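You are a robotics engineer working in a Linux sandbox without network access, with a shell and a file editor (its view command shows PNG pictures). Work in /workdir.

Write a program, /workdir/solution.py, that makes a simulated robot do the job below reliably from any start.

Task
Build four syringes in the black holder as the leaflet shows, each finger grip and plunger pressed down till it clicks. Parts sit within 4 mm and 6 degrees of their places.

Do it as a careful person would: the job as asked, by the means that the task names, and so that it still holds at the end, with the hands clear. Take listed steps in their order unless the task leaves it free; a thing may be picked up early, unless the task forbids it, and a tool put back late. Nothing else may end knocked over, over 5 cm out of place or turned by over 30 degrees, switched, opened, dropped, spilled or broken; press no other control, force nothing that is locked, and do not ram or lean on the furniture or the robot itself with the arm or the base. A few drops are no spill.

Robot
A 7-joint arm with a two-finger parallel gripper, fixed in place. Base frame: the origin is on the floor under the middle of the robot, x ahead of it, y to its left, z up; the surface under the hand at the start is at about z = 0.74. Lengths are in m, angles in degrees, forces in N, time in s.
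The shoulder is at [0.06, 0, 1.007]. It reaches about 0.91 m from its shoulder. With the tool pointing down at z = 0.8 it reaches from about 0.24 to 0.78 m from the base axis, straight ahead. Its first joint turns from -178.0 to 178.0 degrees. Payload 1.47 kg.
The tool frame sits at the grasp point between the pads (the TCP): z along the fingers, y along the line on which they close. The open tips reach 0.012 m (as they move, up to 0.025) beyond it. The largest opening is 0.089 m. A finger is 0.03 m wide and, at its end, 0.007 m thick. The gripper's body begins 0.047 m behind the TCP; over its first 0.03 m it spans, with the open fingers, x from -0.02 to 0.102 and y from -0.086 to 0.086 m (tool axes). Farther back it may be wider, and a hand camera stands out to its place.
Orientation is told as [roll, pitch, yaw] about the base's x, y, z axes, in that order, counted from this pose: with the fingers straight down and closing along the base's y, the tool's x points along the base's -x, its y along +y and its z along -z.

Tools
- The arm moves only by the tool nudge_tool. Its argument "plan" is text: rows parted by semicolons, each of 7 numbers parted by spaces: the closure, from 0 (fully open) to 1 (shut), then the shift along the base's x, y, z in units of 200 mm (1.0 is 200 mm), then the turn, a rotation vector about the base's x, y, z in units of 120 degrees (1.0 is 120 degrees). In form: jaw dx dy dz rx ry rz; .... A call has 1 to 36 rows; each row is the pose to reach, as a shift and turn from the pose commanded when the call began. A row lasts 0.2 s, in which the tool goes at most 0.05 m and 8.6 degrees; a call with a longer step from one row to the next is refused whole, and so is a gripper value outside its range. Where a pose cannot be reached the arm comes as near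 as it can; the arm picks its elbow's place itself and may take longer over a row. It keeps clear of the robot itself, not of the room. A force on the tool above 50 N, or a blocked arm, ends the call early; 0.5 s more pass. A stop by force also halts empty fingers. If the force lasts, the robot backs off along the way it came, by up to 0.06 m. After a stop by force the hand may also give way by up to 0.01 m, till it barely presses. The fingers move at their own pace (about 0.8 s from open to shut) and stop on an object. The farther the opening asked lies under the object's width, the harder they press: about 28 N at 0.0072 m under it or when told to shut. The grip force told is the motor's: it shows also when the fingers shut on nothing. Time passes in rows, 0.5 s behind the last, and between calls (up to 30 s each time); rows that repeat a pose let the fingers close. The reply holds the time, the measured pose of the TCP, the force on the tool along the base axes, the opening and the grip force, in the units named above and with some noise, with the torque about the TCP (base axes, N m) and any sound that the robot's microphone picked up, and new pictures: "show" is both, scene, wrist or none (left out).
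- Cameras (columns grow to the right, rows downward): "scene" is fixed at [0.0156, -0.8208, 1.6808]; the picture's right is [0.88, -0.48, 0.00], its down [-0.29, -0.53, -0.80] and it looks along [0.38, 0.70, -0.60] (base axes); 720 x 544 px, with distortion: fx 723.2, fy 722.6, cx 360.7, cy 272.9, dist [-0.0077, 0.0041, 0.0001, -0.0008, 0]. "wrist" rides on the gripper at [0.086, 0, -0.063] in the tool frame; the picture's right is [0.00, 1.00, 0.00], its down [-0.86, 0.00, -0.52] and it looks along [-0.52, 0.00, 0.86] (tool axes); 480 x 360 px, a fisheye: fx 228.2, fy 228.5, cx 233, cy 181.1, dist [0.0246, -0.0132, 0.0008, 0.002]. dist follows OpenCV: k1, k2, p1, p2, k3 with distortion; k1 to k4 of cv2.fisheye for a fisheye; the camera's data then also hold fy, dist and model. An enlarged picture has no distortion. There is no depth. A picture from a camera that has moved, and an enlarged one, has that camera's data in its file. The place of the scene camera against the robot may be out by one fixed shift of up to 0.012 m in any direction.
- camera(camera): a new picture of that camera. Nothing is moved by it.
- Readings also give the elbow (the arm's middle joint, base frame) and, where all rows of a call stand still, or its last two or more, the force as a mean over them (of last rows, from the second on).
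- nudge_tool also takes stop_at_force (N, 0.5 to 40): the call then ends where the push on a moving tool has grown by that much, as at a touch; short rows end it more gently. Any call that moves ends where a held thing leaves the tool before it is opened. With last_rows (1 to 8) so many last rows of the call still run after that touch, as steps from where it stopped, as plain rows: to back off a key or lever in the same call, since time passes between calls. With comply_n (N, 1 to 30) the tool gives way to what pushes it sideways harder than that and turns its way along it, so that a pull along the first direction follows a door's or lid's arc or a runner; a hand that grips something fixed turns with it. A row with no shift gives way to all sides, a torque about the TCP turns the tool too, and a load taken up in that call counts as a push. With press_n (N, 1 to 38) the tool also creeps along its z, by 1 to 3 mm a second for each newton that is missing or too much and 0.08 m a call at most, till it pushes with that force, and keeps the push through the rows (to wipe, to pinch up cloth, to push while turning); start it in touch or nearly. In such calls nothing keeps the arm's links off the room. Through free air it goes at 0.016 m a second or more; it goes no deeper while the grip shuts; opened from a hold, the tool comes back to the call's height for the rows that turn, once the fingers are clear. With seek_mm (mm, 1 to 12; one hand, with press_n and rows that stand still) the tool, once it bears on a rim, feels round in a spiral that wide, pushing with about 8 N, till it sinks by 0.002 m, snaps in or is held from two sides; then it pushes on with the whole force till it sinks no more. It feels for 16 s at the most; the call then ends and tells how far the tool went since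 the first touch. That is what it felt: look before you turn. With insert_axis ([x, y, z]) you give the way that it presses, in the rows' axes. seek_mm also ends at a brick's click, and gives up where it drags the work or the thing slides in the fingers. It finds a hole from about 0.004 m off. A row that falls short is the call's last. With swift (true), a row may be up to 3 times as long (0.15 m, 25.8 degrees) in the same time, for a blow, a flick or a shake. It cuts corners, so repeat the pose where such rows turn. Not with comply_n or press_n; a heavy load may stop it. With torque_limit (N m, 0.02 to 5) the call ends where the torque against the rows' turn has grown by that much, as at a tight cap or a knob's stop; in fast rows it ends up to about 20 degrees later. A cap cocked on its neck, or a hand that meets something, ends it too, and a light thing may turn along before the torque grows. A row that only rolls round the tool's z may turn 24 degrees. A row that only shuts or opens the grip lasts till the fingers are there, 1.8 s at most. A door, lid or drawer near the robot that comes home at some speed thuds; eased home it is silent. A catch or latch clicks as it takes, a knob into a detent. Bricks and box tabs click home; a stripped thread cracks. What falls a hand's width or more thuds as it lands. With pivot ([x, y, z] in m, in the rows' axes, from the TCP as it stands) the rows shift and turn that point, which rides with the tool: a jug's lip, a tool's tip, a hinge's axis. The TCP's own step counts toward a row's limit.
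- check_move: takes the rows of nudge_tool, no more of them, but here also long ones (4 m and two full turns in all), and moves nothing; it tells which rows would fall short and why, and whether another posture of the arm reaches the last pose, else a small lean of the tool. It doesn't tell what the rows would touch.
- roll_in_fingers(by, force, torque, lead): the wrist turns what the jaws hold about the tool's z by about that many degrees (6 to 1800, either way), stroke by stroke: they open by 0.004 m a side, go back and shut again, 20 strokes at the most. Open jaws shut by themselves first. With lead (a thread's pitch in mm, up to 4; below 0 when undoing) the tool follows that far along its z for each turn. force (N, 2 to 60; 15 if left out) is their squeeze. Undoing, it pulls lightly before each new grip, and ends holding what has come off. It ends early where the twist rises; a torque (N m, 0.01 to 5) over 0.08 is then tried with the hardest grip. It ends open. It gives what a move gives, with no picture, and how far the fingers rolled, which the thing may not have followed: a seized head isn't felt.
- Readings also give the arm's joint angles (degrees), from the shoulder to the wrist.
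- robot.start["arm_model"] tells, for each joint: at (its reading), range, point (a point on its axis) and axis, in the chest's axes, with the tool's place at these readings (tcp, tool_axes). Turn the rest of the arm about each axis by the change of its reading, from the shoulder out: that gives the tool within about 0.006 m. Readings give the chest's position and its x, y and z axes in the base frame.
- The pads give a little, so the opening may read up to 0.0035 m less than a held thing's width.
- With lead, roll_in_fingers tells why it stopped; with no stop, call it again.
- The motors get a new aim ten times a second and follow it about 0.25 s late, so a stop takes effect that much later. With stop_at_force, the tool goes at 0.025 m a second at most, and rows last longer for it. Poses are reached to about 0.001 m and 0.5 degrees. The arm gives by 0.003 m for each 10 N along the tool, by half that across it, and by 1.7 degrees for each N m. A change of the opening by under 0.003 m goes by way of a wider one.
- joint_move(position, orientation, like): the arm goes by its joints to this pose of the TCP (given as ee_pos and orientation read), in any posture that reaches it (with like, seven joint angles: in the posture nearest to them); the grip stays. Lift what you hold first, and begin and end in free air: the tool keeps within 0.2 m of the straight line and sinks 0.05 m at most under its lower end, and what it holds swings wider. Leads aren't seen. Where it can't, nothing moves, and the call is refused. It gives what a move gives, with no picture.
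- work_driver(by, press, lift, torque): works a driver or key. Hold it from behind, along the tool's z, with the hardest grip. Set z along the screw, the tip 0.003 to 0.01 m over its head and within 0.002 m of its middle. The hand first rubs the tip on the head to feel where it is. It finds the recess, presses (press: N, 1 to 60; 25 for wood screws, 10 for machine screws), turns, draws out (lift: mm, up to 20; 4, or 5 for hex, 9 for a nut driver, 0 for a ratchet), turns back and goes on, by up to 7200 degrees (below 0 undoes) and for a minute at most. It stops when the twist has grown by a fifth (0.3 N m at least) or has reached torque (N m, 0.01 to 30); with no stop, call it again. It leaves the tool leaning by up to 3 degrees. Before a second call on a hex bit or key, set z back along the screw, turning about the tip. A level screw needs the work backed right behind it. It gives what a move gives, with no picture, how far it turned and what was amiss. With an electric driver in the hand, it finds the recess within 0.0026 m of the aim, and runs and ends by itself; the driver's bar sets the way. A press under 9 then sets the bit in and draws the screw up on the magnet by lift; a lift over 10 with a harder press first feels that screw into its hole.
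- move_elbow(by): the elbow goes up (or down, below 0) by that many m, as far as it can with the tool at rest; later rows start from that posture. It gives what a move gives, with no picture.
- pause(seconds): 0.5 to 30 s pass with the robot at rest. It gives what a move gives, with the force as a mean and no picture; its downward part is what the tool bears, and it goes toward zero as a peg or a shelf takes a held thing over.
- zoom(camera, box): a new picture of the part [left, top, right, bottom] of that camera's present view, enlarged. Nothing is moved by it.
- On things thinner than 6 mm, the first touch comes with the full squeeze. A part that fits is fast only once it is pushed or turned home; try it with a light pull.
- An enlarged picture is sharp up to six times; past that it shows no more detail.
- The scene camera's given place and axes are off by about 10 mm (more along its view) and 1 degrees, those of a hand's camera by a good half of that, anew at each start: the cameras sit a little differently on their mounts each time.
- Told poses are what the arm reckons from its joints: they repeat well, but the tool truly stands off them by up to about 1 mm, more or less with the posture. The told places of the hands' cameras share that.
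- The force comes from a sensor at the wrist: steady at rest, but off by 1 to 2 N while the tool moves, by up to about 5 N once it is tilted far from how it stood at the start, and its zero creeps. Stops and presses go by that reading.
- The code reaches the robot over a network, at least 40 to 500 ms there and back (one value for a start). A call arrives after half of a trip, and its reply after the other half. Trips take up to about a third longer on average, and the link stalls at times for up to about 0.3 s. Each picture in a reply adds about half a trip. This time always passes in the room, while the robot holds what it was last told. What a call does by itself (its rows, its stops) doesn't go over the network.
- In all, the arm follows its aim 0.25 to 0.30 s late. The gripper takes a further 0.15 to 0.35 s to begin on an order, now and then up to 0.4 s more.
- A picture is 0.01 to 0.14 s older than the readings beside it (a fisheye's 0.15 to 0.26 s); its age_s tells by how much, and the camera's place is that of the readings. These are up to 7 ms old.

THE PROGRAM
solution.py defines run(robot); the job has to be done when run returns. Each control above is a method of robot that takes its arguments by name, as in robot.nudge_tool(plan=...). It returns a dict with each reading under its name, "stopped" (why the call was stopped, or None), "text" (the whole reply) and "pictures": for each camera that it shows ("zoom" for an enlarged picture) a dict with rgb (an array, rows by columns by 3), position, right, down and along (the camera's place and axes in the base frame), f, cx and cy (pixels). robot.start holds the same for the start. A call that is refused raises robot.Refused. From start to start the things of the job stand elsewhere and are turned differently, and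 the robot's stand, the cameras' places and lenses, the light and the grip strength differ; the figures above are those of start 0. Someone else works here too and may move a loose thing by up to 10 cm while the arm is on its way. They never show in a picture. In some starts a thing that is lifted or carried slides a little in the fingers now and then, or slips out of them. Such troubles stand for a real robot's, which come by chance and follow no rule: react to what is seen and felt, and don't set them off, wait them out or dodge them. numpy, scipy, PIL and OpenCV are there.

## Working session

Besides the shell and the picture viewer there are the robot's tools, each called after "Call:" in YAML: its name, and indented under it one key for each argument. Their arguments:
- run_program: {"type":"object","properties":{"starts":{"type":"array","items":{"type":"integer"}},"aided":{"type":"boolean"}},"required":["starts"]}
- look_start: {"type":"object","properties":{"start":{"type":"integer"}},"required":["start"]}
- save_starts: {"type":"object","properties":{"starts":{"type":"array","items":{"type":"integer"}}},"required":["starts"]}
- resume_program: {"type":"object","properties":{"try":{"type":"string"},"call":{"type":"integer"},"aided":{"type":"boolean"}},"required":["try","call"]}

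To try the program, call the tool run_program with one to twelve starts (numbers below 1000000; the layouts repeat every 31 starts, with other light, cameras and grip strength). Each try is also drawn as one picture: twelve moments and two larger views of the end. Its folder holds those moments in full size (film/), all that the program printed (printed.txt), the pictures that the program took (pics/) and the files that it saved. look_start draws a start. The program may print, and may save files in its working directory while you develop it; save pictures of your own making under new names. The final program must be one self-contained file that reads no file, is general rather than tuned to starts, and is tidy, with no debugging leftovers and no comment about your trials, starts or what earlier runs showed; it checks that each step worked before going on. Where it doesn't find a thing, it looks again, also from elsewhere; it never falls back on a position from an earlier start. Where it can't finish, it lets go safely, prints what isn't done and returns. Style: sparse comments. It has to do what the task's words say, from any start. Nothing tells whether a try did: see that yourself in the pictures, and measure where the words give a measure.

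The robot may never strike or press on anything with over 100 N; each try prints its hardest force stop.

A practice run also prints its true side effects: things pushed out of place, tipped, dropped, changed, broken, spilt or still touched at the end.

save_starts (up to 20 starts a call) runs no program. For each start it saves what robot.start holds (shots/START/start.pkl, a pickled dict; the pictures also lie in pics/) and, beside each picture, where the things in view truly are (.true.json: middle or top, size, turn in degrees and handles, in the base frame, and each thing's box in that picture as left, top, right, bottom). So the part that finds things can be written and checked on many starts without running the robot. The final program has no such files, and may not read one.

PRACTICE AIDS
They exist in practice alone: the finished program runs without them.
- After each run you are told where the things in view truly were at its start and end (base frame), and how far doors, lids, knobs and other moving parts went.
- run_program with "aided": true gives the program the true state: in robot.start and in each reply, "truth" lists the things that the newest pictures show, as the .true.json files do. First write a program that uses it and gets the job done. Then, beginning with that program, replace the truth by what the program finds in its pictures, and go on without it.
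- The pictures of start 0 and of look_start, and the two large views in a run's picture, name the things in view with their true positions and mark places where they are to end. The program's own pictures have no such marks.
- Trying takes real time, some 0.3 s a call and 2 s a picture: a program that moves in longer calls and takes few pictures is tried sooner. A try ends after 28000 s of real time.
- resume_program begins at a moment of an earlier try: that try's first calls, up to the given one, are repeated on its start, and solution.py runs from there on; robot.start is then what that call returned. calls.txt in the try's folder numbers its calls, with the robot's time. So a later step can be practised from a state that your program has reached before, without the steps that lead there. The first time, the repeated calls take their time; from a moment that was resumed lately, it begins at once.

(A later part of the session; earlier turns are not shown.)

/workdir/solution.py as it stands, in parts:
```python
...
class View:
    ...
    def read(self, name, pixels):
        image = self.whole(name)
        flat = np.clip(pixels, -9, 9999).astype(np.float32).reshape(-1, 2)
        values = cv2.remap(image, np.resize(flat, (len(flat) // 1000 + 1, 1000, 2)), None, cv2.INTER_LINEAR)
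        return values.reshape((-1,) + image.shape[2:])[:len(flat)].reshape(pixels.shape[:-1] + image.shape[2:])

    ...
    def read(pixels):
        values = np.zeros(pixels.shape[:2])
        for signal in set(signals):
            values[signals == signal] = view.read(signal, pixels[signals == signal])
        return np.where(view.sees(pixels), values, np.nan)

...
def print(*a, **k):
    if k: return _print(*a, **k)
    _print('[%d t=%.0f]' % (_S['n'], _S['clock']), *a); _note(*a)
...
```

Call:
run_program:
  starts: [125,126,127,128,130,131,133,134,136,137,138,139]

```text
start 125: the program ran to its end; ended at 689 s after 399 calls; force stops 0; side effects: none; picture: runs/021_start125/film.png
truly, at the start (base frame, m): glass barrel middle [0.492, 0.248, 0.793], turned 1.0 degrees; glass barrel middle [0.518, 0.372, 0.793], turned 124.0 degrees; glass barrel middle [0.637, 0.507, 0.793], turned 99.0 degrees; glass barrel middle [0.413, 0.08, 0.793], turned -23.0 degrees; finger grip middle [0.562, 0.307, 0.745], turned -91.0 degrees; plunger middle [0.679, -0.161, 0.807], turned -98.0 degrees; finger grip middle [0.367, -0.078, 0.745], turned -158.0 degrees; plunger middle [0.672, -0.21, 0.807], turned -78.0 degrees; finger grip middle [0.463, -0.077, 0.745], turned -143.0 degrees; plunger middle [0.665, -0.26, 0.807], turned -58.0 degrees; finger grip middle [0.672, -0.052, 0.745], turned 126.0 degrees; plunger middle [0.659, -0.309, 0.807], turned -38.0 degrees
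truly, at the end (base frame, m): glass barrel middle [0.588, 0.153, 0.801], turned -120.0 degrees; glass barrel middle [0.588, -0.102, 0.801], turned 57.0 degrees; glass barrel middle [0.588, 0.218, 0.801], turned -93.0 degrees; glass barrel middle [0.588, -0.037, 0.802], turned -156.0 degrees; finger grip middle [0.588, 0.218, 0.855], turned -89.0 degrees; plunger middle [0.588, 0.218, 0.83], turned 7.0 degrees; finger grip middle [0.588, -0.102, 0.855], turned 91.0 degrees; plunger middle [0.588, -0.102, 0.83], turned -78.0 degrees; finger grip middle [0.588, 0.153, 0.855], turned 88.0 degrees; plunger middle [0.588, -0.037, 0.83], turned -148.0 degrees; finger grip middle [0.589, -0.038, 0.855], turned 92.0 degrees; plunger middle [0.588, 0.153, 0.83], turned 67.0 degrees; barrel stand middle [0.658, 0.358, 0.767], turned 0.0 degrees
[208 t=373] seek snap
[269 t=480] seek snap
[287 t=503] CORRECTED finger grip astray 0.2 mm 0.3 deg
[399 t=689] All four syringes are built.
[399 t=689] real 965 cpu 38 pics 104 MB 278

start 126: the program ran to its end; ended at 723 s after 383 calls; force stops 0; side effects: none; picture: runs/021_start126/film.png
truly, at the start (base frame, m): glass barrel middle [0.495, 0.184, 0.793], turned 118.0 degrees; glass barrel middle [0.553, 0.356, 0.793], turned -177.0 degrees; glass barrel middle [0.475, 0.264, 0.793], turned -18.0 degrees; glass barrel middle [0.791, 0.34, 0.775], turned -95.0 degrees; finger grip middle [0.748, 0.157, 0.745], turned -90.0 degrees; plunger middle [0.582, -0.198, 0.807], turned -73.0 degrees; finger grip middle [0.479, 0.129, 0.745], turned 70.0 degrees; plunger middle [0.596, -0.246, 0.807], turned -53.0 degrees; finger grip middle [0.469, -0.087, 0.745], turned 169.0 degrees; plunger middle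 [0.61, -0.294, 0.807], turned -33.0 degrees; finger grip middle [0.735, 0.014, 0.745], turned -2.0 degrees; plunger middle [0.625, -0.342, 0.807], turned -13.0 degrees; plunger stand middle [0.603, -0.27, 0.755], turned 17.0 degrees
truly, at the end (base frame, m): glass barrel middle [0.638, 0.153, 0.801], turned 75.0 degrees; glass barrel middle [0.638, 0.218, 0.801], turned -58.0 degrees; glass barrel middle [0.638, -0.037, 0.802], turned 177.0 degrees; glass barrel middle [0.638, -0.102, 0.801], turned -152.0 degrees; finger grip middle [0.638, -0.102, 0.855], turned 91.0 degrees; plunger middle [0.638, -0.037, 0.83], turned 2.0 degrees; finger grip middle [0.638, 0.153, 0.855], turned -90.0 degrees; plunger middle [0.638, -0.102, 0.83], turned -143.0 degrees; finger grip middle [0.638, 0.218, 0.855], turned -90.0 degrees; plunger middle [0.638, 0.153, 0.83], turned 102.0 degrees; finger grip middle [0.638, -0.037, 0.855], turned 90.0 degrees; plunger middle [0.638, 0.218, 0.83], turned 62.0 degrees
[383 t=723] All four syringes are built.
[383 t=723] real 996 cpu 39 pics 101 MB 278

start 127: the program ran to its end; ended at 770 s after 410 calls; force stops 0; side effects: none; picture: runs/021_start127/film.png
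truly, at the start (base frame, m): glass barrel middle [0.539, 0.327, 0.793], turned 127.0 degrees; glass barrel middle [0.414, 0.107, 0.793], turned 50.0 degrees; glass barrel middle [0.669, 0.502, 0.793], turned -135.0 degrees; glass barrel middle [0.458, 0.042, 0.793], turned -145.0 degrees; finger grip middle [0.329, 0.132, 0.745], turned -18.0 degrees; plunger middle [0.546, -0.233, 0.807], turned -98.0 degrees; finger grip middle [0.306, -0.126, 0.745], turned 130.0 degrees; plunger middle [0.539, -0.282, 0.807], turned -78.0 degrees; finger grip middle [0.639, 0.147, 0.745], turned -169.0 degrees; plunger middle [0.532, -0.332, 0.807], turned -58.0 degrees; finger grip middle [0.693, -0.159, 0.745], turned 60.0 degrees; plunger middle [0.524, -0.381, 0.807], turned -38.0 degrees
truly, at the end (base frame, m): glass barrel middle [0.538, 0.218, 0.801], turned 104.0 degrees; glass barrel middle [0.538, 0.153, 0.801], turned -49.0 degrees; glass barrel middle [0.538, -0.102, 0.801], turned 16.0 degrees; glass barrel middle [0.538, -0.037, 0.801], turned -114.0 degrees; finger grip middle [0.538, -0.102, 0.855], turned -89.0 degrees; plunger middle [0.538, 0.153, 0.83], turned 7.0 degrees; finger grip middle [0.538, -0.037, 0.855], turned 91.0 degrees; plunger middle [0.538, -0.037, 0.83], turned 41.0 degrees; finger grip middle [0.538, 0.153, 0.855], turned 90.0 degrees; plunger middle [0.538, -0.102, 0.83], turned 32.0 degrees; finger grip middle [0.538, 0.218, 0.855], turned -88.0 degrees; plunger middle [0.538, 0.218, 0.83], turned -8.0 degrees; barrel stand middle [0.608, 0.358, 0.767], turned 0.0 degrees; leaflet middle [0.812, 0.139, 0.873], turned -92.0 degrees
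[94 t=182] Setback: a barrel cannot be seen from close by.
[410 t=770] All four syringes are built.
[410 t=770] real 1052 cpu 54 pics 108 MB 299

start 128: the program ran to its end; ended at 719 s after 411 calls; force stops 0; side effects: none; picture: runs/021_start128/film.png
truly, at the start (base frame, m): glass barrel middle [0.548, 0.542, 0.793], turned 70.0 degrees; glass barrel middle [0.653, 0.367, 0.793], turned 145.0 degrees; glass barrel middle [0.656, 0.613, 0.793], turned 88.0 degrees; glass barrel middle [0.626, 0.113, 0.793], turned -51.0 degrees; finger grip middle [0.423, 0.132, 0.745], turned -89.0 degrees; plunger middle [0.721, -0.084, 0.807], turned -92.0 degrees; finger grip middle [0.481, 0.412, 0.745], turned -32.0 degrees; plunger middle [0.72, -0.134, 0.807], turned -72.0 degrees; finger grip middle [0.362, -0.024, 0.745], turned 87.0 degrees; plunger middle [0.718, -0.184, 0.807], turned -52.0 degrees; finger grip middle [0.636, 0.247, 0.745], turned 68.0 degrees; plunger middle [0.716, -0.234, 0.807], turned -32.0 degrees
truly, at the end (base frame, m): glass barrel middle [0.538, -0.002, 0.801], turned 55.0 degrees; glass barrel middle [0.538, 0.318, 0.802], turned -124.0 degrees; glass barrel middle [0.538, 0.253, 0.801], turned 180.0 degrees; glass barrel middle [0.538, 0.063, 0.801], turned -172.0 degrees; finger grip middle [0.538, 0.318, 0.855], turned -89.0 degrees; plunger middle [0.538, 0.253, 0.83], turned -107.0 degrees; finger grip middle [0.538, 0.253, 0.855], turned -90.0 degrees; plunger middle [0.538, -0.002, 0.83], turned 18.0 degrees; finger grip middle [0.538, 0.063, 0.855], turned -91.0 degrees; plunger middle [0.538, 0.318, 0.83], turned -131.0 degrees; finger grip middle [0.538, -0.002, 0.855], turned 90.0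 degrees; plunger middle [0.538, 0.063, 0.83], turned 73.0 degrees; barrel stand middle [0.608, 0.458, 0.767], turned 0.0 degrees
[117 t=218] Setback: the arm fell short.
[241 t=435] seek snap
[396 t=695] CORRECTED finger grip astray 0.5 mm 0.6 deg
[411 t=719] All four syringes are built.
[411 t=719] real 989 cpu 38 pics 105 MB 290

start 130: the program ran to its end; ended at 743 s after 418 calls; force stops 0; side effects: none; picture: runs/021_start130/film.png
truly, at the start (base frame, m): glass barrel middle [0.579, 0.521, 0.793], turned 91.0 degrees; glass barrel middle [0.454, 0.212, 0.793], turned 85.0 degrees; glass barrel middle [0.633, 0.524, 0.793], turned 6.0 degrees; glass barrel middle [0.561, 0.13, 0.759], turned 109.0 degrees; finger grip middle [0.433, 0.243, 0.745], turned 108.0 degrees; plunger middle [0.65, -0.199, 0.807], turned -62.0 degrees; finger grip middle [0.629, 0.115, 0.745], turned 73.0 degrees; plunger middle [0.673, -0.244, 0.807], turned -42.0 degrees; finger grip middle [0.371, -0.085, 0.745], turned -34.0 degrees; plunger middle [0.697, -0.288, 0.807], turned -22.0 degrees; finger grip middle [0.635, -0.003, 0.745], turned -71.0 degrees; plunger middle [0.721, -0.332, 0.807], turned -2.0 degrees; barrel stand middle [0.608, 0.358, 0.767], turned 0.0 degrees; leaflet middle [0.796, 0.099, 0.873], turned -91.0 degrees
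truly, at the end (base frame, m): glass barrel middle [0.538, -0.037, 0.801], turned 0.0 degrees; glass barrel middle [0.538, 0.218, 0.801], turned 126.0 degrees; glass barrel middle [0.538, 0.153, 0.801], turned -173.0 degrees; finger grip middle [0.538, 0.218, 0.855], turned 89.0 degrees; plunger middle [0.538, 0.218, 0.83], turned 14.0 degrees; finger grip middle [0.538, -0.037, 0.855], turned -90.0 degrees; plunger middle [0.538, -0.102, 0.83], turned 28.0 degrees; finger grip middle [0.538, 0.153, 0.855], turned -91.0 degrees; plunger middle [0.538, -0.037, 0.83], turned 8.0 degrees; finger grip middle [0.538, -0.102, 0.855], turned 92.0 degrees; plunger middle [0.538, 0.153, 0.83], turned 76.0 degrees; barrel stand middle [0.608, 0.358, 0.767], turned 0.0 degrees; leaflet middle [0.796, 0.099, 0.873], turned -91.0 degrees
[177 t=326] ASIDE barrel
[418 t=743] All four syringes are built.
[418 t=743] real 1050 cpu 48 pics 107 MB 297

start 131: the program ran to its end; ended at 823 s after 395 calls; force stops 0; side effects: none; picture: runs/021_start131/film.png
truly, at the start (base frame, m): glass barrel middle [0.481, 0.448, 0.793], turned 95.0 degrees; glass barrel middle [0.7, 0.562, 0.793], turned -178.0 degrees; glass barrel middle [0.437, 0.311, 0.793], turned 37.0 degrees; glass barrel middle [0.688, 0.513, 0.793], turned -110.0 degrees; finger grip middle [0.376, 0.277, 0.745], turned 105.0 degrees; plunger middle [0.612, -0.085, 0.807], turned -82.0 degrees; finger grip middle [0.414, -0.047, 0.745], turned 104.0 degrees; plunger middle [0.619, -0.134, 0.807], turned -62.0 degrees; finger grip middle [0.511, -0.119, 0.745], turned -103.0 degrees; plunger middle [0.626, -0.184, 0.807], turned -42.0 degrees; finger grip middle [0.408, 0.136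, 0.745], turned -146.0 degrees; plunger middle [0.633, -0.233, 0.807], turned -22.0 degrees; plunger stand middle [0.622, -0.159, 0.755], turned 8.0 degrees
truly, at the end (base frame, m): glass barrel middle [0.538, 0.318, 0.801], turned -176.0 degrees; glass barrel middle [0.538, -0.002, 0.802], turned -149.0 degrees; glass barrel middle [0.538, 0.253, 0.801], turned 37.0 degrees; glass barrel middle [0.538, 0.063, 0.801], turned -35.0 degrees; finger grip middle [0.538, 0.253, 0.855], turned 89.0 degrees; plunger middle [0.538, -0.002, 0.83], turned -82.0 degrees; finger grip middle [0.538, -0.002, 0.855], turned 89.0 degrees; plunger middle [0.538, 0.318, 0.83], turned -152.0 degrees; finger grip middle [0.538, 0.318, 0.855], turned 88.0 degrees; plunger middle [0.538, 0.063, 0.83], turned -57.0 degrees; finger grip middle [0.538, 0.063, 0.855], turned -90.0 degrees; plunger middle [0.538, 0.253, 0.83], turned 68.0 degrees; barrel stand middle [0.608, 0.458, 0.767], turned 0.0 degrees
[395 t=823] All four syringes are built.
[395 t=823] real 1071 cpu 39 pics 103 MB 288

start 133: the program ran to its end; ended at 753 s after 426 calls; force stops 0; side effects: none; picture: runs/021_start133/film.png
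truly, at the start (base frame, m): glass barrel middle [0.66, 0.13, 0.793], turned 101.0 degrees; glass barrel middle [0.475, 0.361, 0.793], turned -21.0 degrees; glass barrel middle [0.532, 0.34, 0.793], turned -21.0 degrees; glass barrel middle [0.541, 0.06, 0.759], turned 108.0 degrees; finger grip middle [0.417, 0.212, 0.745], turned -178.0 degrees; plunger middle [0.632, -0.209, 0.807], turned -78.0 degrees; finger grip middle [0.656, 0.172, 0.745], turned 159.0 degrees; plunger middle [0.642, -0.258, 0.807], turned -58.0 degrees; finger grip middle [0.376, 0.129, 0.745], turned 172.0 degrees; plunger middle [0.652, -0.307, 0.807], turned -38.0 degrees; finger grip middle [0.363, -0.168, 0.745], turned -13.0 degrees; plunger middle [0.663, -0.356, 0.807], turned -18.0 degrees
truly, at the end (base frame, m): glass barrel middle [0.538, -0.102, 0.801], turned 64.0 degrees; glass barrel middle [0.538, -0.037, 0.802], turned -6.0 degrees; glass barrel middle [0.538, 0.218, 0.801], turned -155.0 degrees; glass barrel middle [0.538, 0.153, 0.802], turned 175.0 degrees; finger grip middle [0.538, -0.037, 0.855], turned 92.0 degrees; plunger middle [0.538, -0.102, 0.83], turned -35.0 degrees; finger grip middle [0.538, 0.154, 0.855], turned 90.0 degrees; plunger middle [0.538, 0.218, 0.83], turned 17.0 degrees; finger grip middle [0.538, -0.102, 0.855], turned 90.0 degrees; plunger middle [0.538, 0.153, 0.83], turned -133.0 degrees; finger grip middle [0.538, 0.218, 0.855], turned 92.0 degrees; plunger middle [0.538, -0.037, 0.83], turned 57.0 degrees; barrel stand middle [0.608, 0.358, 0.767], turned 0.0 degrees; leaflet middle [0.812, 0.165, 0.873], turned -90.0 degrees
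[173 t=310] ASIDE barrel
[236 t=428] seek snap
[391 t=694] CORRECTED finger grip astray 0.6 mm 0.1 deg
[426 t=753] All four syringes are built.
[426 t=753] real 1040 cpu 47 pics 110 MB 292

start 134: the program ran to its end; ended at 1016 s after 482 calls; force stops 0; side effects: none; picture: runs/021_start134/film.png
truly, at the start (base frame, m): glass barrel middle [0.77, 0.374, 0.793], turned 76.0 degrees; glass barrel middle [0.499, 0.168, 0.793], turned 42.0 degrees; glass barrel middle [0.709, 0.524, 0.793], turned -135.0 degrees; glass barrel middle [0.614, 0.321, 0.793], turned -59.0 degrees; finger grip middle [0.501, 0.249, 0.745], turned -123.0 degrees; plunger middle [0.681, -0.231, 0.807], turned -95.0 degrees; finger grip middle [0.516, -0.143, 0.745], turned 89.0 degrees; plunger middle [0.677, -0.281, 0.807], turned -75.0 degrees; finger grip middle [0.753, 0.08, 0.745], turned -108.0 degrees; plunger middle [0.673, -0.331, 0.807], turned -55.0 degrees; finger grip middle [0.714, -0.114, 0.745], turned 4.0 degrees; plunger middle [0.669, -0.38, 0.807], turned -35.0 degrees
truly, at the end (base frame, m): glass barrel middle [0.638, -0.102, 0.802], turned 168.0 degrees; glass barrel middle [0.638, 0.153, 0.801], turned 12.0 degrees; glass barrel middle [0.638, -0.037, 0.801], turned -69.0 degrees; glass barrel middle [0.638, 0.218, 0.802], turned -105.0 degrees; finger grip middle [0.638, 0.218, 0.855], turned -91.0 degrees; plunger middle [0.638, 0.218, 0.83], turned 56.0 degrees; finger grip middle [0.639, -0.102, 0.855], turned 92.0 degrees; plunger middle [0.638, -0.037, 0.83], turned -165.0 degrees; finger grip middle [0.638, 0.153, 0.855], turned -89.0 degrees; plunger middle [0.638, 0.153, 0.83], turned -159.0 degrees; finger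 grip middle [0.638, -0.037, 0.855], turned -90.0 degrees; plunger middle [0.638, -0.102, 0.83], turned -50.0 degrees
[232 t=523] Setback: a finger grip is not where it was.
[263 t=563] looked around for finger grip
[319 t=681] nudge_tool stopped in row 9: the held thing left the tool; the commanded pose is now the measured one | heard None
[319 t=681] Setback: stopped in row 9: the held thing left the tool; the commanded pose is now the measured one.
[342 t=708] looked around for finger grip
[363 t=759] seek snap
[482 t=1015] All four syringes are built.
[482 t=1015] real 1214 cpu 48 pics 143 MB 297

start 136: the program ran to its end; ended at 830 s after 421 calls; force stops 0; side effects: none; picture: runs/021_start136/film.png
truly, at the start (base frame, m): glass barrel middle [0.553, 0.541, 0.793], turned -85.0 degrees; glass barrel middle [0.701, 0.334, 0.753], turned -108.0 degrees; glass barrel middle [0.627, 0.117, 0.793], turned -22.0 degrees; glass barrel middle [0.469, 0.142, 0.793], turned -137.0 degrees; finger grip middle [0.332, 0.256, 0.745], turned -152.0 degrees; plunger middle [0.5, -0.173, 0.807], turned -75.0 degrees; finger grip middle [0.465, 0.342, 0.745], turned -43.0 degrees; plunger middle [0.513, -0.221, 0.807], turned -55.0 degrees; finger grip middle [0.654, -0.237, 0.745], turned 155.0 degrees; plunger middle [0.526, -0.269, 0.807], turned -35.0 degrees; finger grip middle [0.649, 0.224, 0.745], turned 37.0 degrees; plunger middle [0.539, -0.317, 0.807], turned -15.0 degrees; plunger stand middle [0.519, -0.245, 0.755], turned 15.0 degrees
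truly, at the end (base frame, m): glass barrel middle [0.538, 0.013, 0.801], turned -71.0 degrees; glass barrel middle [0.538, 0.268, 0.801], turned -150.0 degrees; glass barrel middle [0.538, -0.052, 0.802], turned 63.0 degrees; glass barrel middle [0.538, 0.203, 0.801], turned 161.0 degrees; finger grip middle [0.538, 0.268, 0.855], turned -90.0 degrees; plunger middle [0.538, 0.268, 0.83], turned 0.0 degrees; finger grip middle [0.538, -0.052, 0.855], turned 90.0 degrees; plunger middle [0.538, -0.052, 0.83], turned 20.0 degrees; finger grip middle [0.538, 0.203, 0.855], turned -91.0 degrees; plunger middle [0.538, 0.013, 0.83], turned 10.0 degrees; finger grip middle [0.538, 0.013, 0.855], turned 91.0 degrees; plunger middle [0.538, 0.203, 0.83], turned 75.0 degrees; barrel stand middle [0.608, 0.39, 0.767], turned 8.0 degrees
[178 t=359] ASIDE barrel
[199 t=407] REFUSED joint_move it found no way there; nothing moved
[287 t=578] seek snap
[421 t=830] All four syringes are built.
[421 t=830] real 1092 cpu 42 pics 107 MB 279

start 137: the program ran to its end; ended at 903 s after 427 calls; force stops 0; side effects: none; picture: runs/021_start137/film.png
truly, at the start (base frame, m): glass barrel middle [0.442, 0.389, 0.793], turned -174.0 degrees; glass barrel middle [0.439, 0.273, 0.793], turned 175.0 degrees; glass barrel middle [0.517, 0.224, 0.801], turned 118.0 degrees; glass barrel middle [0.593, 0.158, 0.753], turned 23.0 degrees; finger grip middle [0.406, 0.035, 0.745], turned -174.0 degrees; plunger middle [0.551, -0.152, 0.807], turned -87.0 degrees; finger grip middle [0.413, -0.039, 0.745], turned 161.0 degrees; plunger middle [0.554, -0.202, 0.807], turned -67.0 degrees; finger grip middle [0.423, 0.119, 0.745], turned 28.0 degrees; plunger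 middle [0.556, -0.252, 0.807], turned -47.0 degrees; finger grip middle [0.644, 0.061, 0.745], turned 69.0 degrees; plunger middle [0.559, -0.302, 0.807], turned -27.0 degrees; plunger stand middle [0.555, -0.227, 0.755], turned 3.0 degrees
truly, at the end (base frame, m): glass barrel middle [0.538, 0.268, 0.802], turned 176.0 degrees; glass barrel middle [0.538, 0.013, 0.801], turned -111.0 degrees; glass barrel middle [0.538, -0.052, 0.801], turned 150.0 degrees; glass barrel middle [0.538, 0.203, 0.801], turned -73.0 degrees; finger grip middle [0.538, 0.203, 0.855], turned 90.0 degrees; plunger middle [0.538, -0.052, 0.83], turned 3.0 degrees; finger grip middle [0.538, 0.013, 0.855], turned -91.0 degrees; plunger middle [0.538, 0.268, 0.83], turned -146.0 degrees; finger grip middle [0.538, 0.268, 0.855], turned 90.0 degrees; plunger middle [0.538, 0.013, 0.83], turned 43.0 degrees; finger grip middle [0.538, -0.052, 0.855], turned -90.0 degrees; plunger middle [0.538, 0.203, 0.83], turned -117.0 degrees; barrel stand middle [0.608, 0.408, 0.767], turned 0.0 degrees; leaflet middle [0.799, 0.214, 0.873], turned -86.0 degrees
[231 t=500] Setback: a barrel is not to be seen in its place.
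[282 t=605] seek snap
[300 t=637] CORRECTED finger grip astray 0.5 mm 0.4 deg
[369 t=776] CORRECTED finger grip astray 1.1 mm 0.8 deg
[427 t=903] All four syringes are built.
[427 t=903] real 1137 cpu 48 pics 111 MB 297

start 138: the program ran to its end; ended at 993 s after 451 calls; force stops 0; side effects: none; picture: runs/021_start138/film.png
truly, at the start (base frame, m): glass barrel middle [0.694, -0.012, 0.793], turned -161.0 degrees; glass barrel middle [0.821, -0.013, 0.793], turned 138.0 degrees; glass barrel middle [0.585, -0.031, 0.793], turned -145.0 degrees; glass barrel middle [0.616, -0.203, 0.759], turned 43.0 degrees; finger grip middle [0.643, -0.294, 0.745], turned -16.0 degrees; plunger middle [0.511, -0.497, 0.807], turned -112.0 degrees; finger grip middle [0.701, -0.22, 0.745], turned 1.0 degrees; plunger middle [0.493, -0.543, 0.807], turned -92.0 degrees; finger grip middle [0.27, -0.348, 0.745], turned -23.0 degrees; plunger middle [0.474, -0.59, 0.807], turned -72.0 degrees; finger grip middle [0.431, -0.315, 0.745], turned -83.0 degrees; plunger middle [0.455, -0.636, 0.807], turned -52.0 degrees
truly, at the end (base frame, m): glass barrel middle [0.531, -0.3, 0.801], turned -45.0 degrees; glass barrel middle [0.711, -0.12, 0.801], turned 119.0 degrees; glass barrel middle [0.485, -0.347, 0.801], turned -84.0 degrees; glass barrel middle [0.665, -0.166, 0.801], turned -45.0 degrees; finger grip middle [0.485, -0.347, 0.855], turned -135.0 degrees; plunger middle [0.711, -0.12, 0.83], turned 158.0 degrees; finger grip middle [0.665, -0.166, 0.855], turned -135.0 degrees; plunger middle [0.485, -0.347, 0.83], turned -38.0 degrees; finger grip middle [0.531, -0.3, 0.855], turned 46.0 degrees; plunger middle [0.531, -0.3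, 0.83], turned -12.0 degrees; finger grip middle [0.711, -0.12, 0.855], turned 44.0 degrees; plunger middle [0.665, -0.166, 0.83], turned 24.0 degrees
[115 t=258] ASIDE finger grip
[255 t=561] seek snap
[276 t=618] seek None
[278 t=622] Setback: fell short.
[285 t=640] seek snap
[303 t=671] CORRECTED finger grip astray 0.8 mm 0.1 deg
[320 t=708] seek snap
[415 t=915] CORRECTED finger grip astray 0.9 mm 0.2 deg
[451 t=992] All four syringes are built.
[451 t=992] real 1218 cpu 39 pics 112 MB 280

start 139: the program ran to its end; ended at 785 s after 415 calls; force stops 0; side effects: none; picture: runs/021_start139/film.png
truly, at the start (base frame, m): glass barrel middle [0.682, 0.226, 0.793], turned -122.0 degrees; glass barrel middle [0.753, 0.198, 0.793], turned -176.0 degrees; glass barrel middle [0.636, 0.466, 0.793], turned -32.0 degrees; glass barrel middle [0.707, 0.099, 0.793], turned -23.0 degrees; finger grip middle [0.482, 0.033, 0.745], turned 173.0 degrees; plunger middle [0.696, -0.137, 0.807], turned -90.0 degrees; finger grip middle [0.598, 0.376, 0.745], turned 136.0 degrees; plunger middle [0.696, -0.187, 0.807], turned -70.0 degrees; finger grip middle [0.47, 0.117, 0.745], turned 154.0 degrees; plunger middle [0.697, -0.237, 0.807], turned -50.0 degrees; finger grip middle [0.602, -0.156, 0.745], turned -10.0 degrees; plunger middle [0.697, -0.287, 0.807], turned -30.0 degrees
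truly, at the end (base frame, m): glass barrel middle [0.638, 0.268, 0.801], turned -28.0 degrees; glass barrel middle [0.638, -0.052, 0.801], turned 141.0 degrees; glass barrel middle [0.638, 0.013, 0.801], turned -3.0 degrees; glass barrel middle [0.638, 0.203, 0.801], turned 90.0 degrees; finger grip middle [0.638, 0.203, 0.855], turned 91.0 degrees; plunger middle [0.638, 0.268, 0.83], turned -180.0 degrees; finger grip middle [0.638, 0.268, 0.855], turned 89.0 degrees; plunger middle [0.638, -0.052, 0.83], turned 171.0 degrees; finger grip middle [0.638, 0.013, 0.855], turned 89.0 degrees; plunger middle [0.638, 0.013, 0.83], turned 40.0 degrees; finger grip middle [0.638, -0.052, 0.855], turned 90.0 degrees; plunger middle [0.638, 0.203, 0.83], turned -145.0 degrees
[225 t=416] CORRECTED finger grip astray 0.5 mm 0.0 deg
[262 t=499] seek None
[278 t=527] seek snap
[282 t=532] CORRECTED finger grip astray 0.8 mm 0.3 deg
[415 t=785] All four syringes are built.
[415 t=785] real 1058 cpu 40 pics 107 MB 277
```

```bash
cd /workdir; for s in 125 128 133 137 138 139; do echo == $s; grep '^## ' runs/021_start$s/calls.log | grep -E 'pushed|seek|CONFIRM|CORRECTED|Setback' | grep -B3 -E 'CORRECTED|clicked False astray|seek None' | cut -c4-120; done
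```

```text
== 125
[269 t=480]   pushed True height -0.6 clicks 4
[273 t=484] CONFIRM finger grip -0.160 sure True clicked True astray 3.0 mm 1.9 deg
[287 t=503] CONFIRM finger grip -0.160 sure True clicked True astray 0.2 mm 0.3 deg
[287 t=503] CORRECTED finger grip astray 0.2 mm 0.3 deg
== 128
[378 t=669]   pushed True height 0.8 clicks 8
[382 t=674] CONFIRM plunger 0.160 sure True clicked True astray 0.7 mm 4.3 deg
[396 t=695] CONFIRM plunger 0.160 sure True clicked True astray 0.5 mm 0.6 deg
[396 t=695] CORRECTED finger grip astray 0.5 mm 0.6 deg
== 133
[373 t=668]   pushed True height 0.8 clicks 7
[377 t=673] CONFIRM plunger 0.095 sure True clicked True astray 0.4 mm 5.0 deg
[391 t=694] CONFIRM plunger 0.095 sure True clicked True astray 0.6 mm 0.1 deg
[391 t=694] CORRECTED finger grip astray 0.6 mm 0.1 deg
== 137
[282 t=605]   pushed True height -0.1 clicks 4
[286 t=610] CONFIRM finger grip -0.095 sure True clicked True astray 3.1 mm 0.8 deg
[300 t=637] CONFIRM finger grip -0.095 sure True clicked True astray 0.5 mm 0.4 deg
[300 t=637] CORRECTED finger grip astray 0.5 mm 0.4 deg

[351 t=745]   pushed True height -0.3 clicks 6
[355 t=751] CONFIRM plunger 0.160 sure True clicked True astray 0.5 mm 4.7 deg
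[369 t=776] CONFIRM plunger 0.160 sure True clicked True astray 1.1 mm 0.8 deg
[369 t=776] CORRECTED finger grip astray 1.1 mm 0.8 deg
== 138
[255 t=561] seek snap
[255 t=561]   pushed True height -1.4 clicks 2
[259 t=567] CONFIRM finger grip -0.160 sure True clicked True astray 1.9 mm 0.0 deg
[276 t=618] seek None

[285 t=640]   pushed True height -0.9 clicks 3
[289 t=645] CONFIRM finger grip -0.095 sure True clicked True astray 2.4 mm 1.1 deg
[303 t=671] CONFIRM finger grip -0.095 sure True clicked True astray 0.8 mm 0.1 deg
[303 t=671] CORRECTED finger grip astray 0.8 mm 0.1 deg

[397 t=882]   pushed True height -0.9 clicks 7
[401 t=888] CONFIRM plunger -0.160 sure True clicked True astray 0.7 mm 6.2 deg
[415 t=915] CONFIRM plunger -0.160 sure True clicked True astray 0.9 mm 0.2 deg
[415 t=915] CORRECTED finger grip astray 0.9 mm 0.2 deg
== 139
[207 t=392]   pushed True height -1.5 clicks 1
[211 t=397] CONFIRM finger grip 0.160 sure True clicked True astray 1.9 mm 8.9 deg
[225 t=416] CONFIRM finger grip 0.160 sure True clicked True astray 0.5 mm 0.0 deg
[225 t=416] CORRECTED finger grip astray 0.5 mm 0.0 deg
[241 t=446]   pushed True height -0.1 clicks 2
[245 t=450] CONFIRM finger grip -0.095 sure True clicked True astray 0.7 mm 0.1 deg
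[262 t=499] seek None
[262 t=499]   pushed True height 0.7 clicks 2
[266 t=504] CONFIRM finger grip 0.095 sure True clicked False astray 2.3 mm 3.5 deg
[278 t=527] seek snap
[278 t=527]   pushed True height -1.3 clicks 3
[282 t=532] CONFIRM finger grip 0.095 sure True clicked True astray 0.8 mm 0.3 deg
[282 t=532] CORRECTED finger grip astray 0.8 mm 0.3 deg
```

```bash
cd /workdir; cp -r src src_v3; cat src/*.py > solution.py; python3 - <<'E'
import ast,re,collections
src=open('solution.py').read(); t=ast.parse(src)
loads=collections.Counter()
for n in ast.walk(t):
    if isinstance(n,ast.Name) and isinstance(n.ctx,ast.Load): loads[n.id]+=1
    if isinstance(n,ast.Attribute) and isinstance(n.ctx,ast.Load): loads[n.attr]+=1
for n in ast.walk(t):
    if isinstance(n,(ast.FunctionDef,ast.ClassDef)) and not loads[n.name] and not n.name.startswith('__'): print('def',n.name)
    if isinstance(n,ast.Name) and isinstance(n.ctx,ast.Store) and not loads[n.id] and n.id!='_': print('name',n.id,n.lineno)
    if isinstance(n,ast.Attribute) and isinstance(n.ctx,ast.Store) and not loads[n.attr]: print('attr',n.attr,n.lineno)
    if isinstance(n,ast.FunctionDef):
        used={m.id for m in ast.walk(n) if isinstance(m,ast.Name) and isinstance(m.ctx,ast.Load)}
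        for a in n.args.args:
            if a.arg not in used and a.arg!='self': print('arg',n.name,a.arg)
        for m in ast.walk(n):
            if isinstance(m,ast.Name) and isinstance(m.ctx,ast.Store) and m.id not in used and m.id!='_': print('local',n.name,m.id)
print(len(src.splitlines()), max(map(len,src.splitlines())), sum(len(l)>120 for l in src.splitlines()))
E
grep -n '#' solution.py | cut -c1-150; grep -n -i -E 'truth|open\(|pickle|start [0-9]' solution.py | head; awk 'length>120{print FILENAME": "FNR": "$0}' src/*.py
```

```text
def run
def map_open
def map_grey
def map_orange
def map_brown
def map_blue
def map_dark
def map_pale
def map_edges
def map_lines
def map_wide_lines
arg orient views
arg find views
arg fit_seated table
arg find sharp
arg ups hold
arg find sharp
1908 126 18
15:# Sizes in metres. A barrel's or plunger's frame sits at its tip, z along it;
16:# a grip's in the middle of its underside, x along its wings; the holder's on the table.
37:# ---------------------------------------------------------------- geometry
174:# ---------------------------------------------------------------- pictures
326:# ---------------------------------------------------------------- searching by score
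412:# ---------------------------------------------------------------- fitting outlines
519:# ---------------------------------------------------------------- finding things
761:# ---------------------------------------------------------------- the arm
945:# ---------------------------------------------------------------- getting about
1063:# ---------------------------------------------------------------- the parts
1287:# ---------------------------------------------------------------- knowing the bench
1289:# The last joint's angle, the pair of sockets, the slant, height and tilt of each look at the holder.
1292:# The camera's place and direction in the holder's frame, and whether a sharp picture is taken there.
1505:# ---------------------------------------------------------------- choosing holds and places
1598:# ---------------------------------------------------------------- building
249:    def map_open(self):
src/b_view.py: 141:         gain = np.median((whole.rgb[inside] + 1.0) / (cv2.remap(tile.rgb, pixels, None, cv2.INTER_LINEAR)[inside] + 1.0), 0)
src/c_find.py: 31:     socket = round_contrast(views, "dark", ((PLATE, 0.011, 0.027, (-80, -40, 0, 40, 80)), (0.036, 0.011, 0.027, (-90, 90)),
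src/c_find.py: 84:     core = np.vstack([circle(0.015, 0.0075, 10), np.outer((-0.025, -0.022, -0.018, 0.018, 0.022, 0.025), X) + GRIP_MIDDLE])
src/c_find.py: 135:         return drawn(view, "edges", arcs(poses, view.eye, BARREL_LEN - 0.001, radius, np.arange(0, 360, 12))).mean((1, 2))
src/c_find.py: 238:     lying = flat_seeds(spots(views, "blue", 0.5, table + 0.011, 12000), np.outer(np.linspace(0.03, 0.11, 9), X) + 0.002 * Z)
src/d_arm.py: 23:         self.span = np.linalg.norm(self.points[3] - self.shoulder) + np.linalg.norm(self.points[5] - self.points[3]) + 0.07
src/d_arm.py: 26:         links, chain = frame(self.points, turn(self.axes * (joints - self.rest)[:, None])) @ frame(-self.points), [frame()]
src/f_parts.py: 150:         return np.array((0.006, 0.006, 0.002, 0.005, 0.005, 0.5) if self.stands(table) else (0.006,) * 3 + (0.12, 0.12, 0.5))
src/g_bench.py: 64:             pose = arm.raised(viewpoint(points.mean(0), azimuth, np.radians(slant), height, np.radians(tilt)), arm.body())
src/g_bench.py: 97:             self.fixtures["rack"] = [Solid(frame((*part.middle[:2], self.arm.table)), 0.0155 * Z, (0.043, 0.0155), 0.002)
src/g_bench.py: 124:                                                            np.arange(-0.2 - 0.3 * wide, 0.54 + 0.1 * wide, 0.03), (0, 0.1))))
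src/g_bench.py: 155:         sights = part.points[::8, None] + np.linspace(0.15, 0.7, 8)[:, None] * (eyes[:, None, None] - part.points[::8, None])
src/h_plan.py: 7:         return [y for y, stack in self.built.items() if len(stack) == KINDS.index(kind) and (not stack or stack[-1].sure)]
src/h_plan.py: 39:                         and arm.way_up(self.perch(part, hold, seats[i]), np.vstack([hand, apply(hold.pose, part.hull)]))):
src/h_plan.py: 77:         spots = apply(self.holder, list(itertools.product(np.arange(-0.28, 0.13, 0.03), np.arange(-0.4, 0.5, 0.03), [0.01])))
src/h_plan.py: 80:         costs = 30 * np.maximum(0.08 - clear, 0) + 8 * np.abs(reach - part.spot) + np.linalg.norm(spots - part.middle, axis=1)
src/i_job.py: 47:         if not part.fit([self.arm.close_up(before, 0.012)], self.arm.table) or np.abs(part.points - before).max() > 0.006:
src/i_job.py: 192:             goal = max((self.seat_of(kind, socket, spin) for spin in kind.spins), key=lambda s: s[:3, 0] @ part.pose[:3, 0])
```

```bash
cd /workdir; grep -E '^(11[0-9]|12[0-2]) |^## \[(11[0-9]|12[0-2]) ' runs/021_start128/calls.log | cut -c1-260; echo; grep -E '^## \[(22[0-9]|23[0-9]) ' runs/021_start137/calls.log | cut -c1-160;  echo; grep -E '^(27[3-9]|28[0-2]) |^## \[(27[0-9]) ' runs/021_start138/calls.log | cut -c1-260
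```

```text
110 nudge_tool 9 {'stop_at_force': 4} 210.7 [0.5456, 0.2492, 0.8686] [-0.8, -46.5, 158.4] [-0.5, 0.9, 0.7] 0.0297 [10.2, 54.0, 8.5, 58.3, 21.8, 104.8, 37.9] None stopped in row 7: the force on the tool changed by as much as was asked; the commanded pose now li
## [110 t=211]   pushed True height -0.7 clicks 0
111 nudge_tool 3 {} 212.3 [0.5456, 0.2492, 0.8686] [-0.8, -46.5, 158.4] [-0.6, 0.9, -0.3] 0.0422 [10.2, 54.0, 8.5, 58.3, 21.8, 104.8, 37.9] None None
112 nudge_tool 6 {} 214.2 [0.5772, 0.2356, 0.9019] [-0.8, -46.3, 158.3] [0.2, 1.3, 0.0] 0.0422 [9.0, 70.3, 14.3, 24.2, 17.9, 121.7, 45.0] None None
113 pause  {'seconds': 0.5} 215.2 [0.5772, 0.2356, 0.902] [-0.7, -46.3, 158.3] [-0.2, 1.5, 0.1] 0.0422 [9.2, 71.0, 14.2, 22.7, 17.9, 122.4, 45.2] None None
114 zoom  {'camera': 'wrist', 'box': [168, 128, 296, 256]} None None None None None None None None
## [114 t=215]   seated v44 q=0.29 [0.5375 0.2538 0.8021] tilt 0.9
## [114 t=215] CONFIRM barrel 0.095 sure False clicked False 
115 nudge_tool 14 {} 216.3 [0.5757, 0.2351, 0.9133] [-0.8, -46.3, 158.3] [-0.1, 1.3, -0.7] 0.0422 [9.1, 70.0, 14.4, 22.9, 18.1, 123.1, 45.8] None None
116 nudge_tool 13 {} 217.3 [0.5743, 0.2338, 0.9253] [-1.0, -46.2, 158.3] [-0.1, 1.3, -0.2] 0.0422 [8.4, 68.3, 16.3, 24.2, 17.0, 123.2, 46.5] None None
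## [116 t=217] unwound [  8.  68.  16.  24.  17. 123.  46.]
117 nudge_tool 13 {} 218.3 [0.5721, 0.2336, 0.9367] [-0.4, -45.9, 157.8] [0.1, 1.3, -0.2] 0.0422 [8.9, 69.0, 16.5, 20.9, 16.9, 125.5, 47.9] None None
## [117 t=218] Setback: the arm fell short.
118 pause  {'seconds': 0.5} 219.3 [0.572, 0.2333, 0.9367] [-0.3, -45.9, 157.8] [-0.5, 1.1, -0.3] 0.0422 [8.6, 68.2, 16.8, 22.5, 16.7, 124.8, 47.7] None None
119 nudge_tool 13 {} 224.8 [0.5573, 0.2481, 0.9624] [-0.2, -0.3, 162.9] [-0.2, 0.2, -0.1] 0.0422 [-21.1, 27.7, 58.5, 95.4, -24.4, 71.1, 59.7] None None
120 pause  {'seconds': 0.5} 225.8 [0.5573, 0.2481, 0.9624] [-0.2, -0.3, 162.9] [-0.3, 0.3, -0.1] 0.0422 [-21.1, 27.7, 58.5, 95.4, -24.4, 71.1, 59.7] None None
121 nudge_tool 3 {} 227.9 [0.5573, 0.2481, 0.9624] [-0.2, -0.3, 162.9] [-0.2, 0.3, -0.3] 0.0888 [-21.1, 27.7, 58.5, 95.4, -24.4, 71.1, 59.7] None None
122 zoom  {'camera': 'wrist', 'box': [185, 138, 283, 236]} None None None None None None None None
## [122 t=228]   seated v45 q=0.59 [0.5388 0.2535 0.8021] tilt 0.7
## [122 t=228] CONFIRM barrel 0.095 sure True clicked False 

## [221 t=478]   fit finger grip v[67] ok q=0.99/0.99 [0.6426 0.0614 0.7447] tilt 0.0
## [224 t=484]   fit finger grip v[68] ok q=0.99/0.99 [0.6427 0.0612 0.7447] tilt 0.0
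## [226 t=488] PICKED finger grip swing -0.0 roll 0.0 at [ 0.   0.  25.6] w 39/59 width 0.0387 q [ 28.  40. -26.  99.  23.  46. 102.]
## [231 t=500]   fit finger grip v[69] ok q=0.98/0.98 [0.5368 0.2032 0.9299] tilt 0.4
## [231 t=500]   in hand swing 0.5 roll 0.2 at [-0.4 -0.6 25.4] w 39/59
## [231 t=500]   seated v69 q=0.27 [0.5379 0.204  0.8012] tilt 0.7
## [231 t=500] Setback: a barrel is not to be seen in its place.
## [235 t=507]   fit finger grip v[70] ok q=0.98/0.98 [ 0.5376 -0.0506  0.9294] tilt 0.4
## [235 t=507]   in hand swing 0.2 roll 0.4 at [-0.3 -0.8 25.5] w 39/59
## [235 t=507]   seated v70 q=0.53 [ 0.5375 -0.0513  0.8012] tilt 0.2
## [235 t=507]   mouth [ 0.3 -0.3  0. ]
## [237 t=513]   pushed True height -0.4 clicks 2

273 zoom  {'camera': 'wrist', 'box': [149, 121, 324, 296]} None None None None None None None None
## [273 t=595]   fit finger grip v[75] ok q=0.96/0.96 [ 0.6645 -0.1637  0.9294] tilt 0.7
## [273 t=595]   in hand swing 0.1 roll -0.8 at [ 0.1 -0.9 25.9] w 39/59
## [273 t=595]   seated v75 q=0.71 [ 0.6656 -0.1636  0.8012] tilt 0.5
## [273 t=595]   mouth [0.7 0.7 0. ]
274 nudge_tool 7 {} 598.3 [0.6671, -0.1634, 0.8841] [-0.6, -0.1, -102.8] [0.3, -0.3, -0.1] 0.0389 [-1.2, 37.2, -19.1, 80.3, 12.5, 65.2, -99.3] None None
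275 nudge_tool 12 {'stop_at_force': 4} 600.7 [0.6676, -0.164, 0.8793] [-0.6, -0.1, -102.8] [-0.3, -0.7, 0.5] 0.0389 [-1.4, 37.7, -18.9, 80.4, 12.5, 64.7, -99.4] None stopped in row 7: the force on the tool changed by as much as was asked; the commanded pose no
276 nudge_tool 3 {'press_n': 8, 'seek_mm': 3, 'insert_axis': [0, 0, -1]} 618.3 [0.6711, -0.1642, 0.8792] [-0.7, -0.4, -103.0] [-2.4, -0.5, 7.7] 0.0389 [-2.7, 38.2, -17.2, 79.1, 11.1, 65.1, -98.2] None None
## [276 t=618] seek None
## [276 t=618]   pushed False height 3.6 clicks 2
277 nudge_tool 4 {'stop_at_force': 10} 620.0 [0.6707, -0.1629, 0.8828] [-0.7, -0.3, -102.9] [0.2, -0.6, 0.0] 0.0389 [-2.7, 37.8, -17.0, 79.1, 11.0, 65.4, -98.1] None None
278 pause  {'seconds': 0.5} 621.5 [0.6707, -0.1629, 0.8827] [-0.7, -0.3, -102.9] [0.0, -0.6, -0.2] 0.0389 [-2.7, 37.8, -17.0, 79.1, 11.0, 65.4, -98.1] None None
## [278 t=622] Setback: fell short.
279 pause  {'seconds': 0.5} 622.9 [0.6707, -0.1629, 0.8827] [-0.7, -0.3, -102.9] [0.0, -0.6, -0.3] 0.0389 [-2.7, 37.8, -17.0, 79.1, 11.0, 65.4, -98.1] None None
280 nudge_tool 11 {} 626.1 [0.5322, -0.2984, 0.9502] [-0.8, 0.1, -102.9] [0.1, -0.4, -0.2] 0.0389 [-13.8, 19.6, -21.6, 95.8, 7.5, 66.9, -114.4] None None
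281 pause  {'seconds': 0.5} 627.6 [0.5323, -0.2983, 0.9502] [-0.8, 0.2, -102.9] [0.1, -0.3, -0.4] 0.0389 [-13.8, 19.6, -21.6, 95.8, 7.5, 66.9, -114.3] None None
282 zoom  {'camera': 'wrist', 'box': [149, 123, 321, 295]} None None None None None None None None
```

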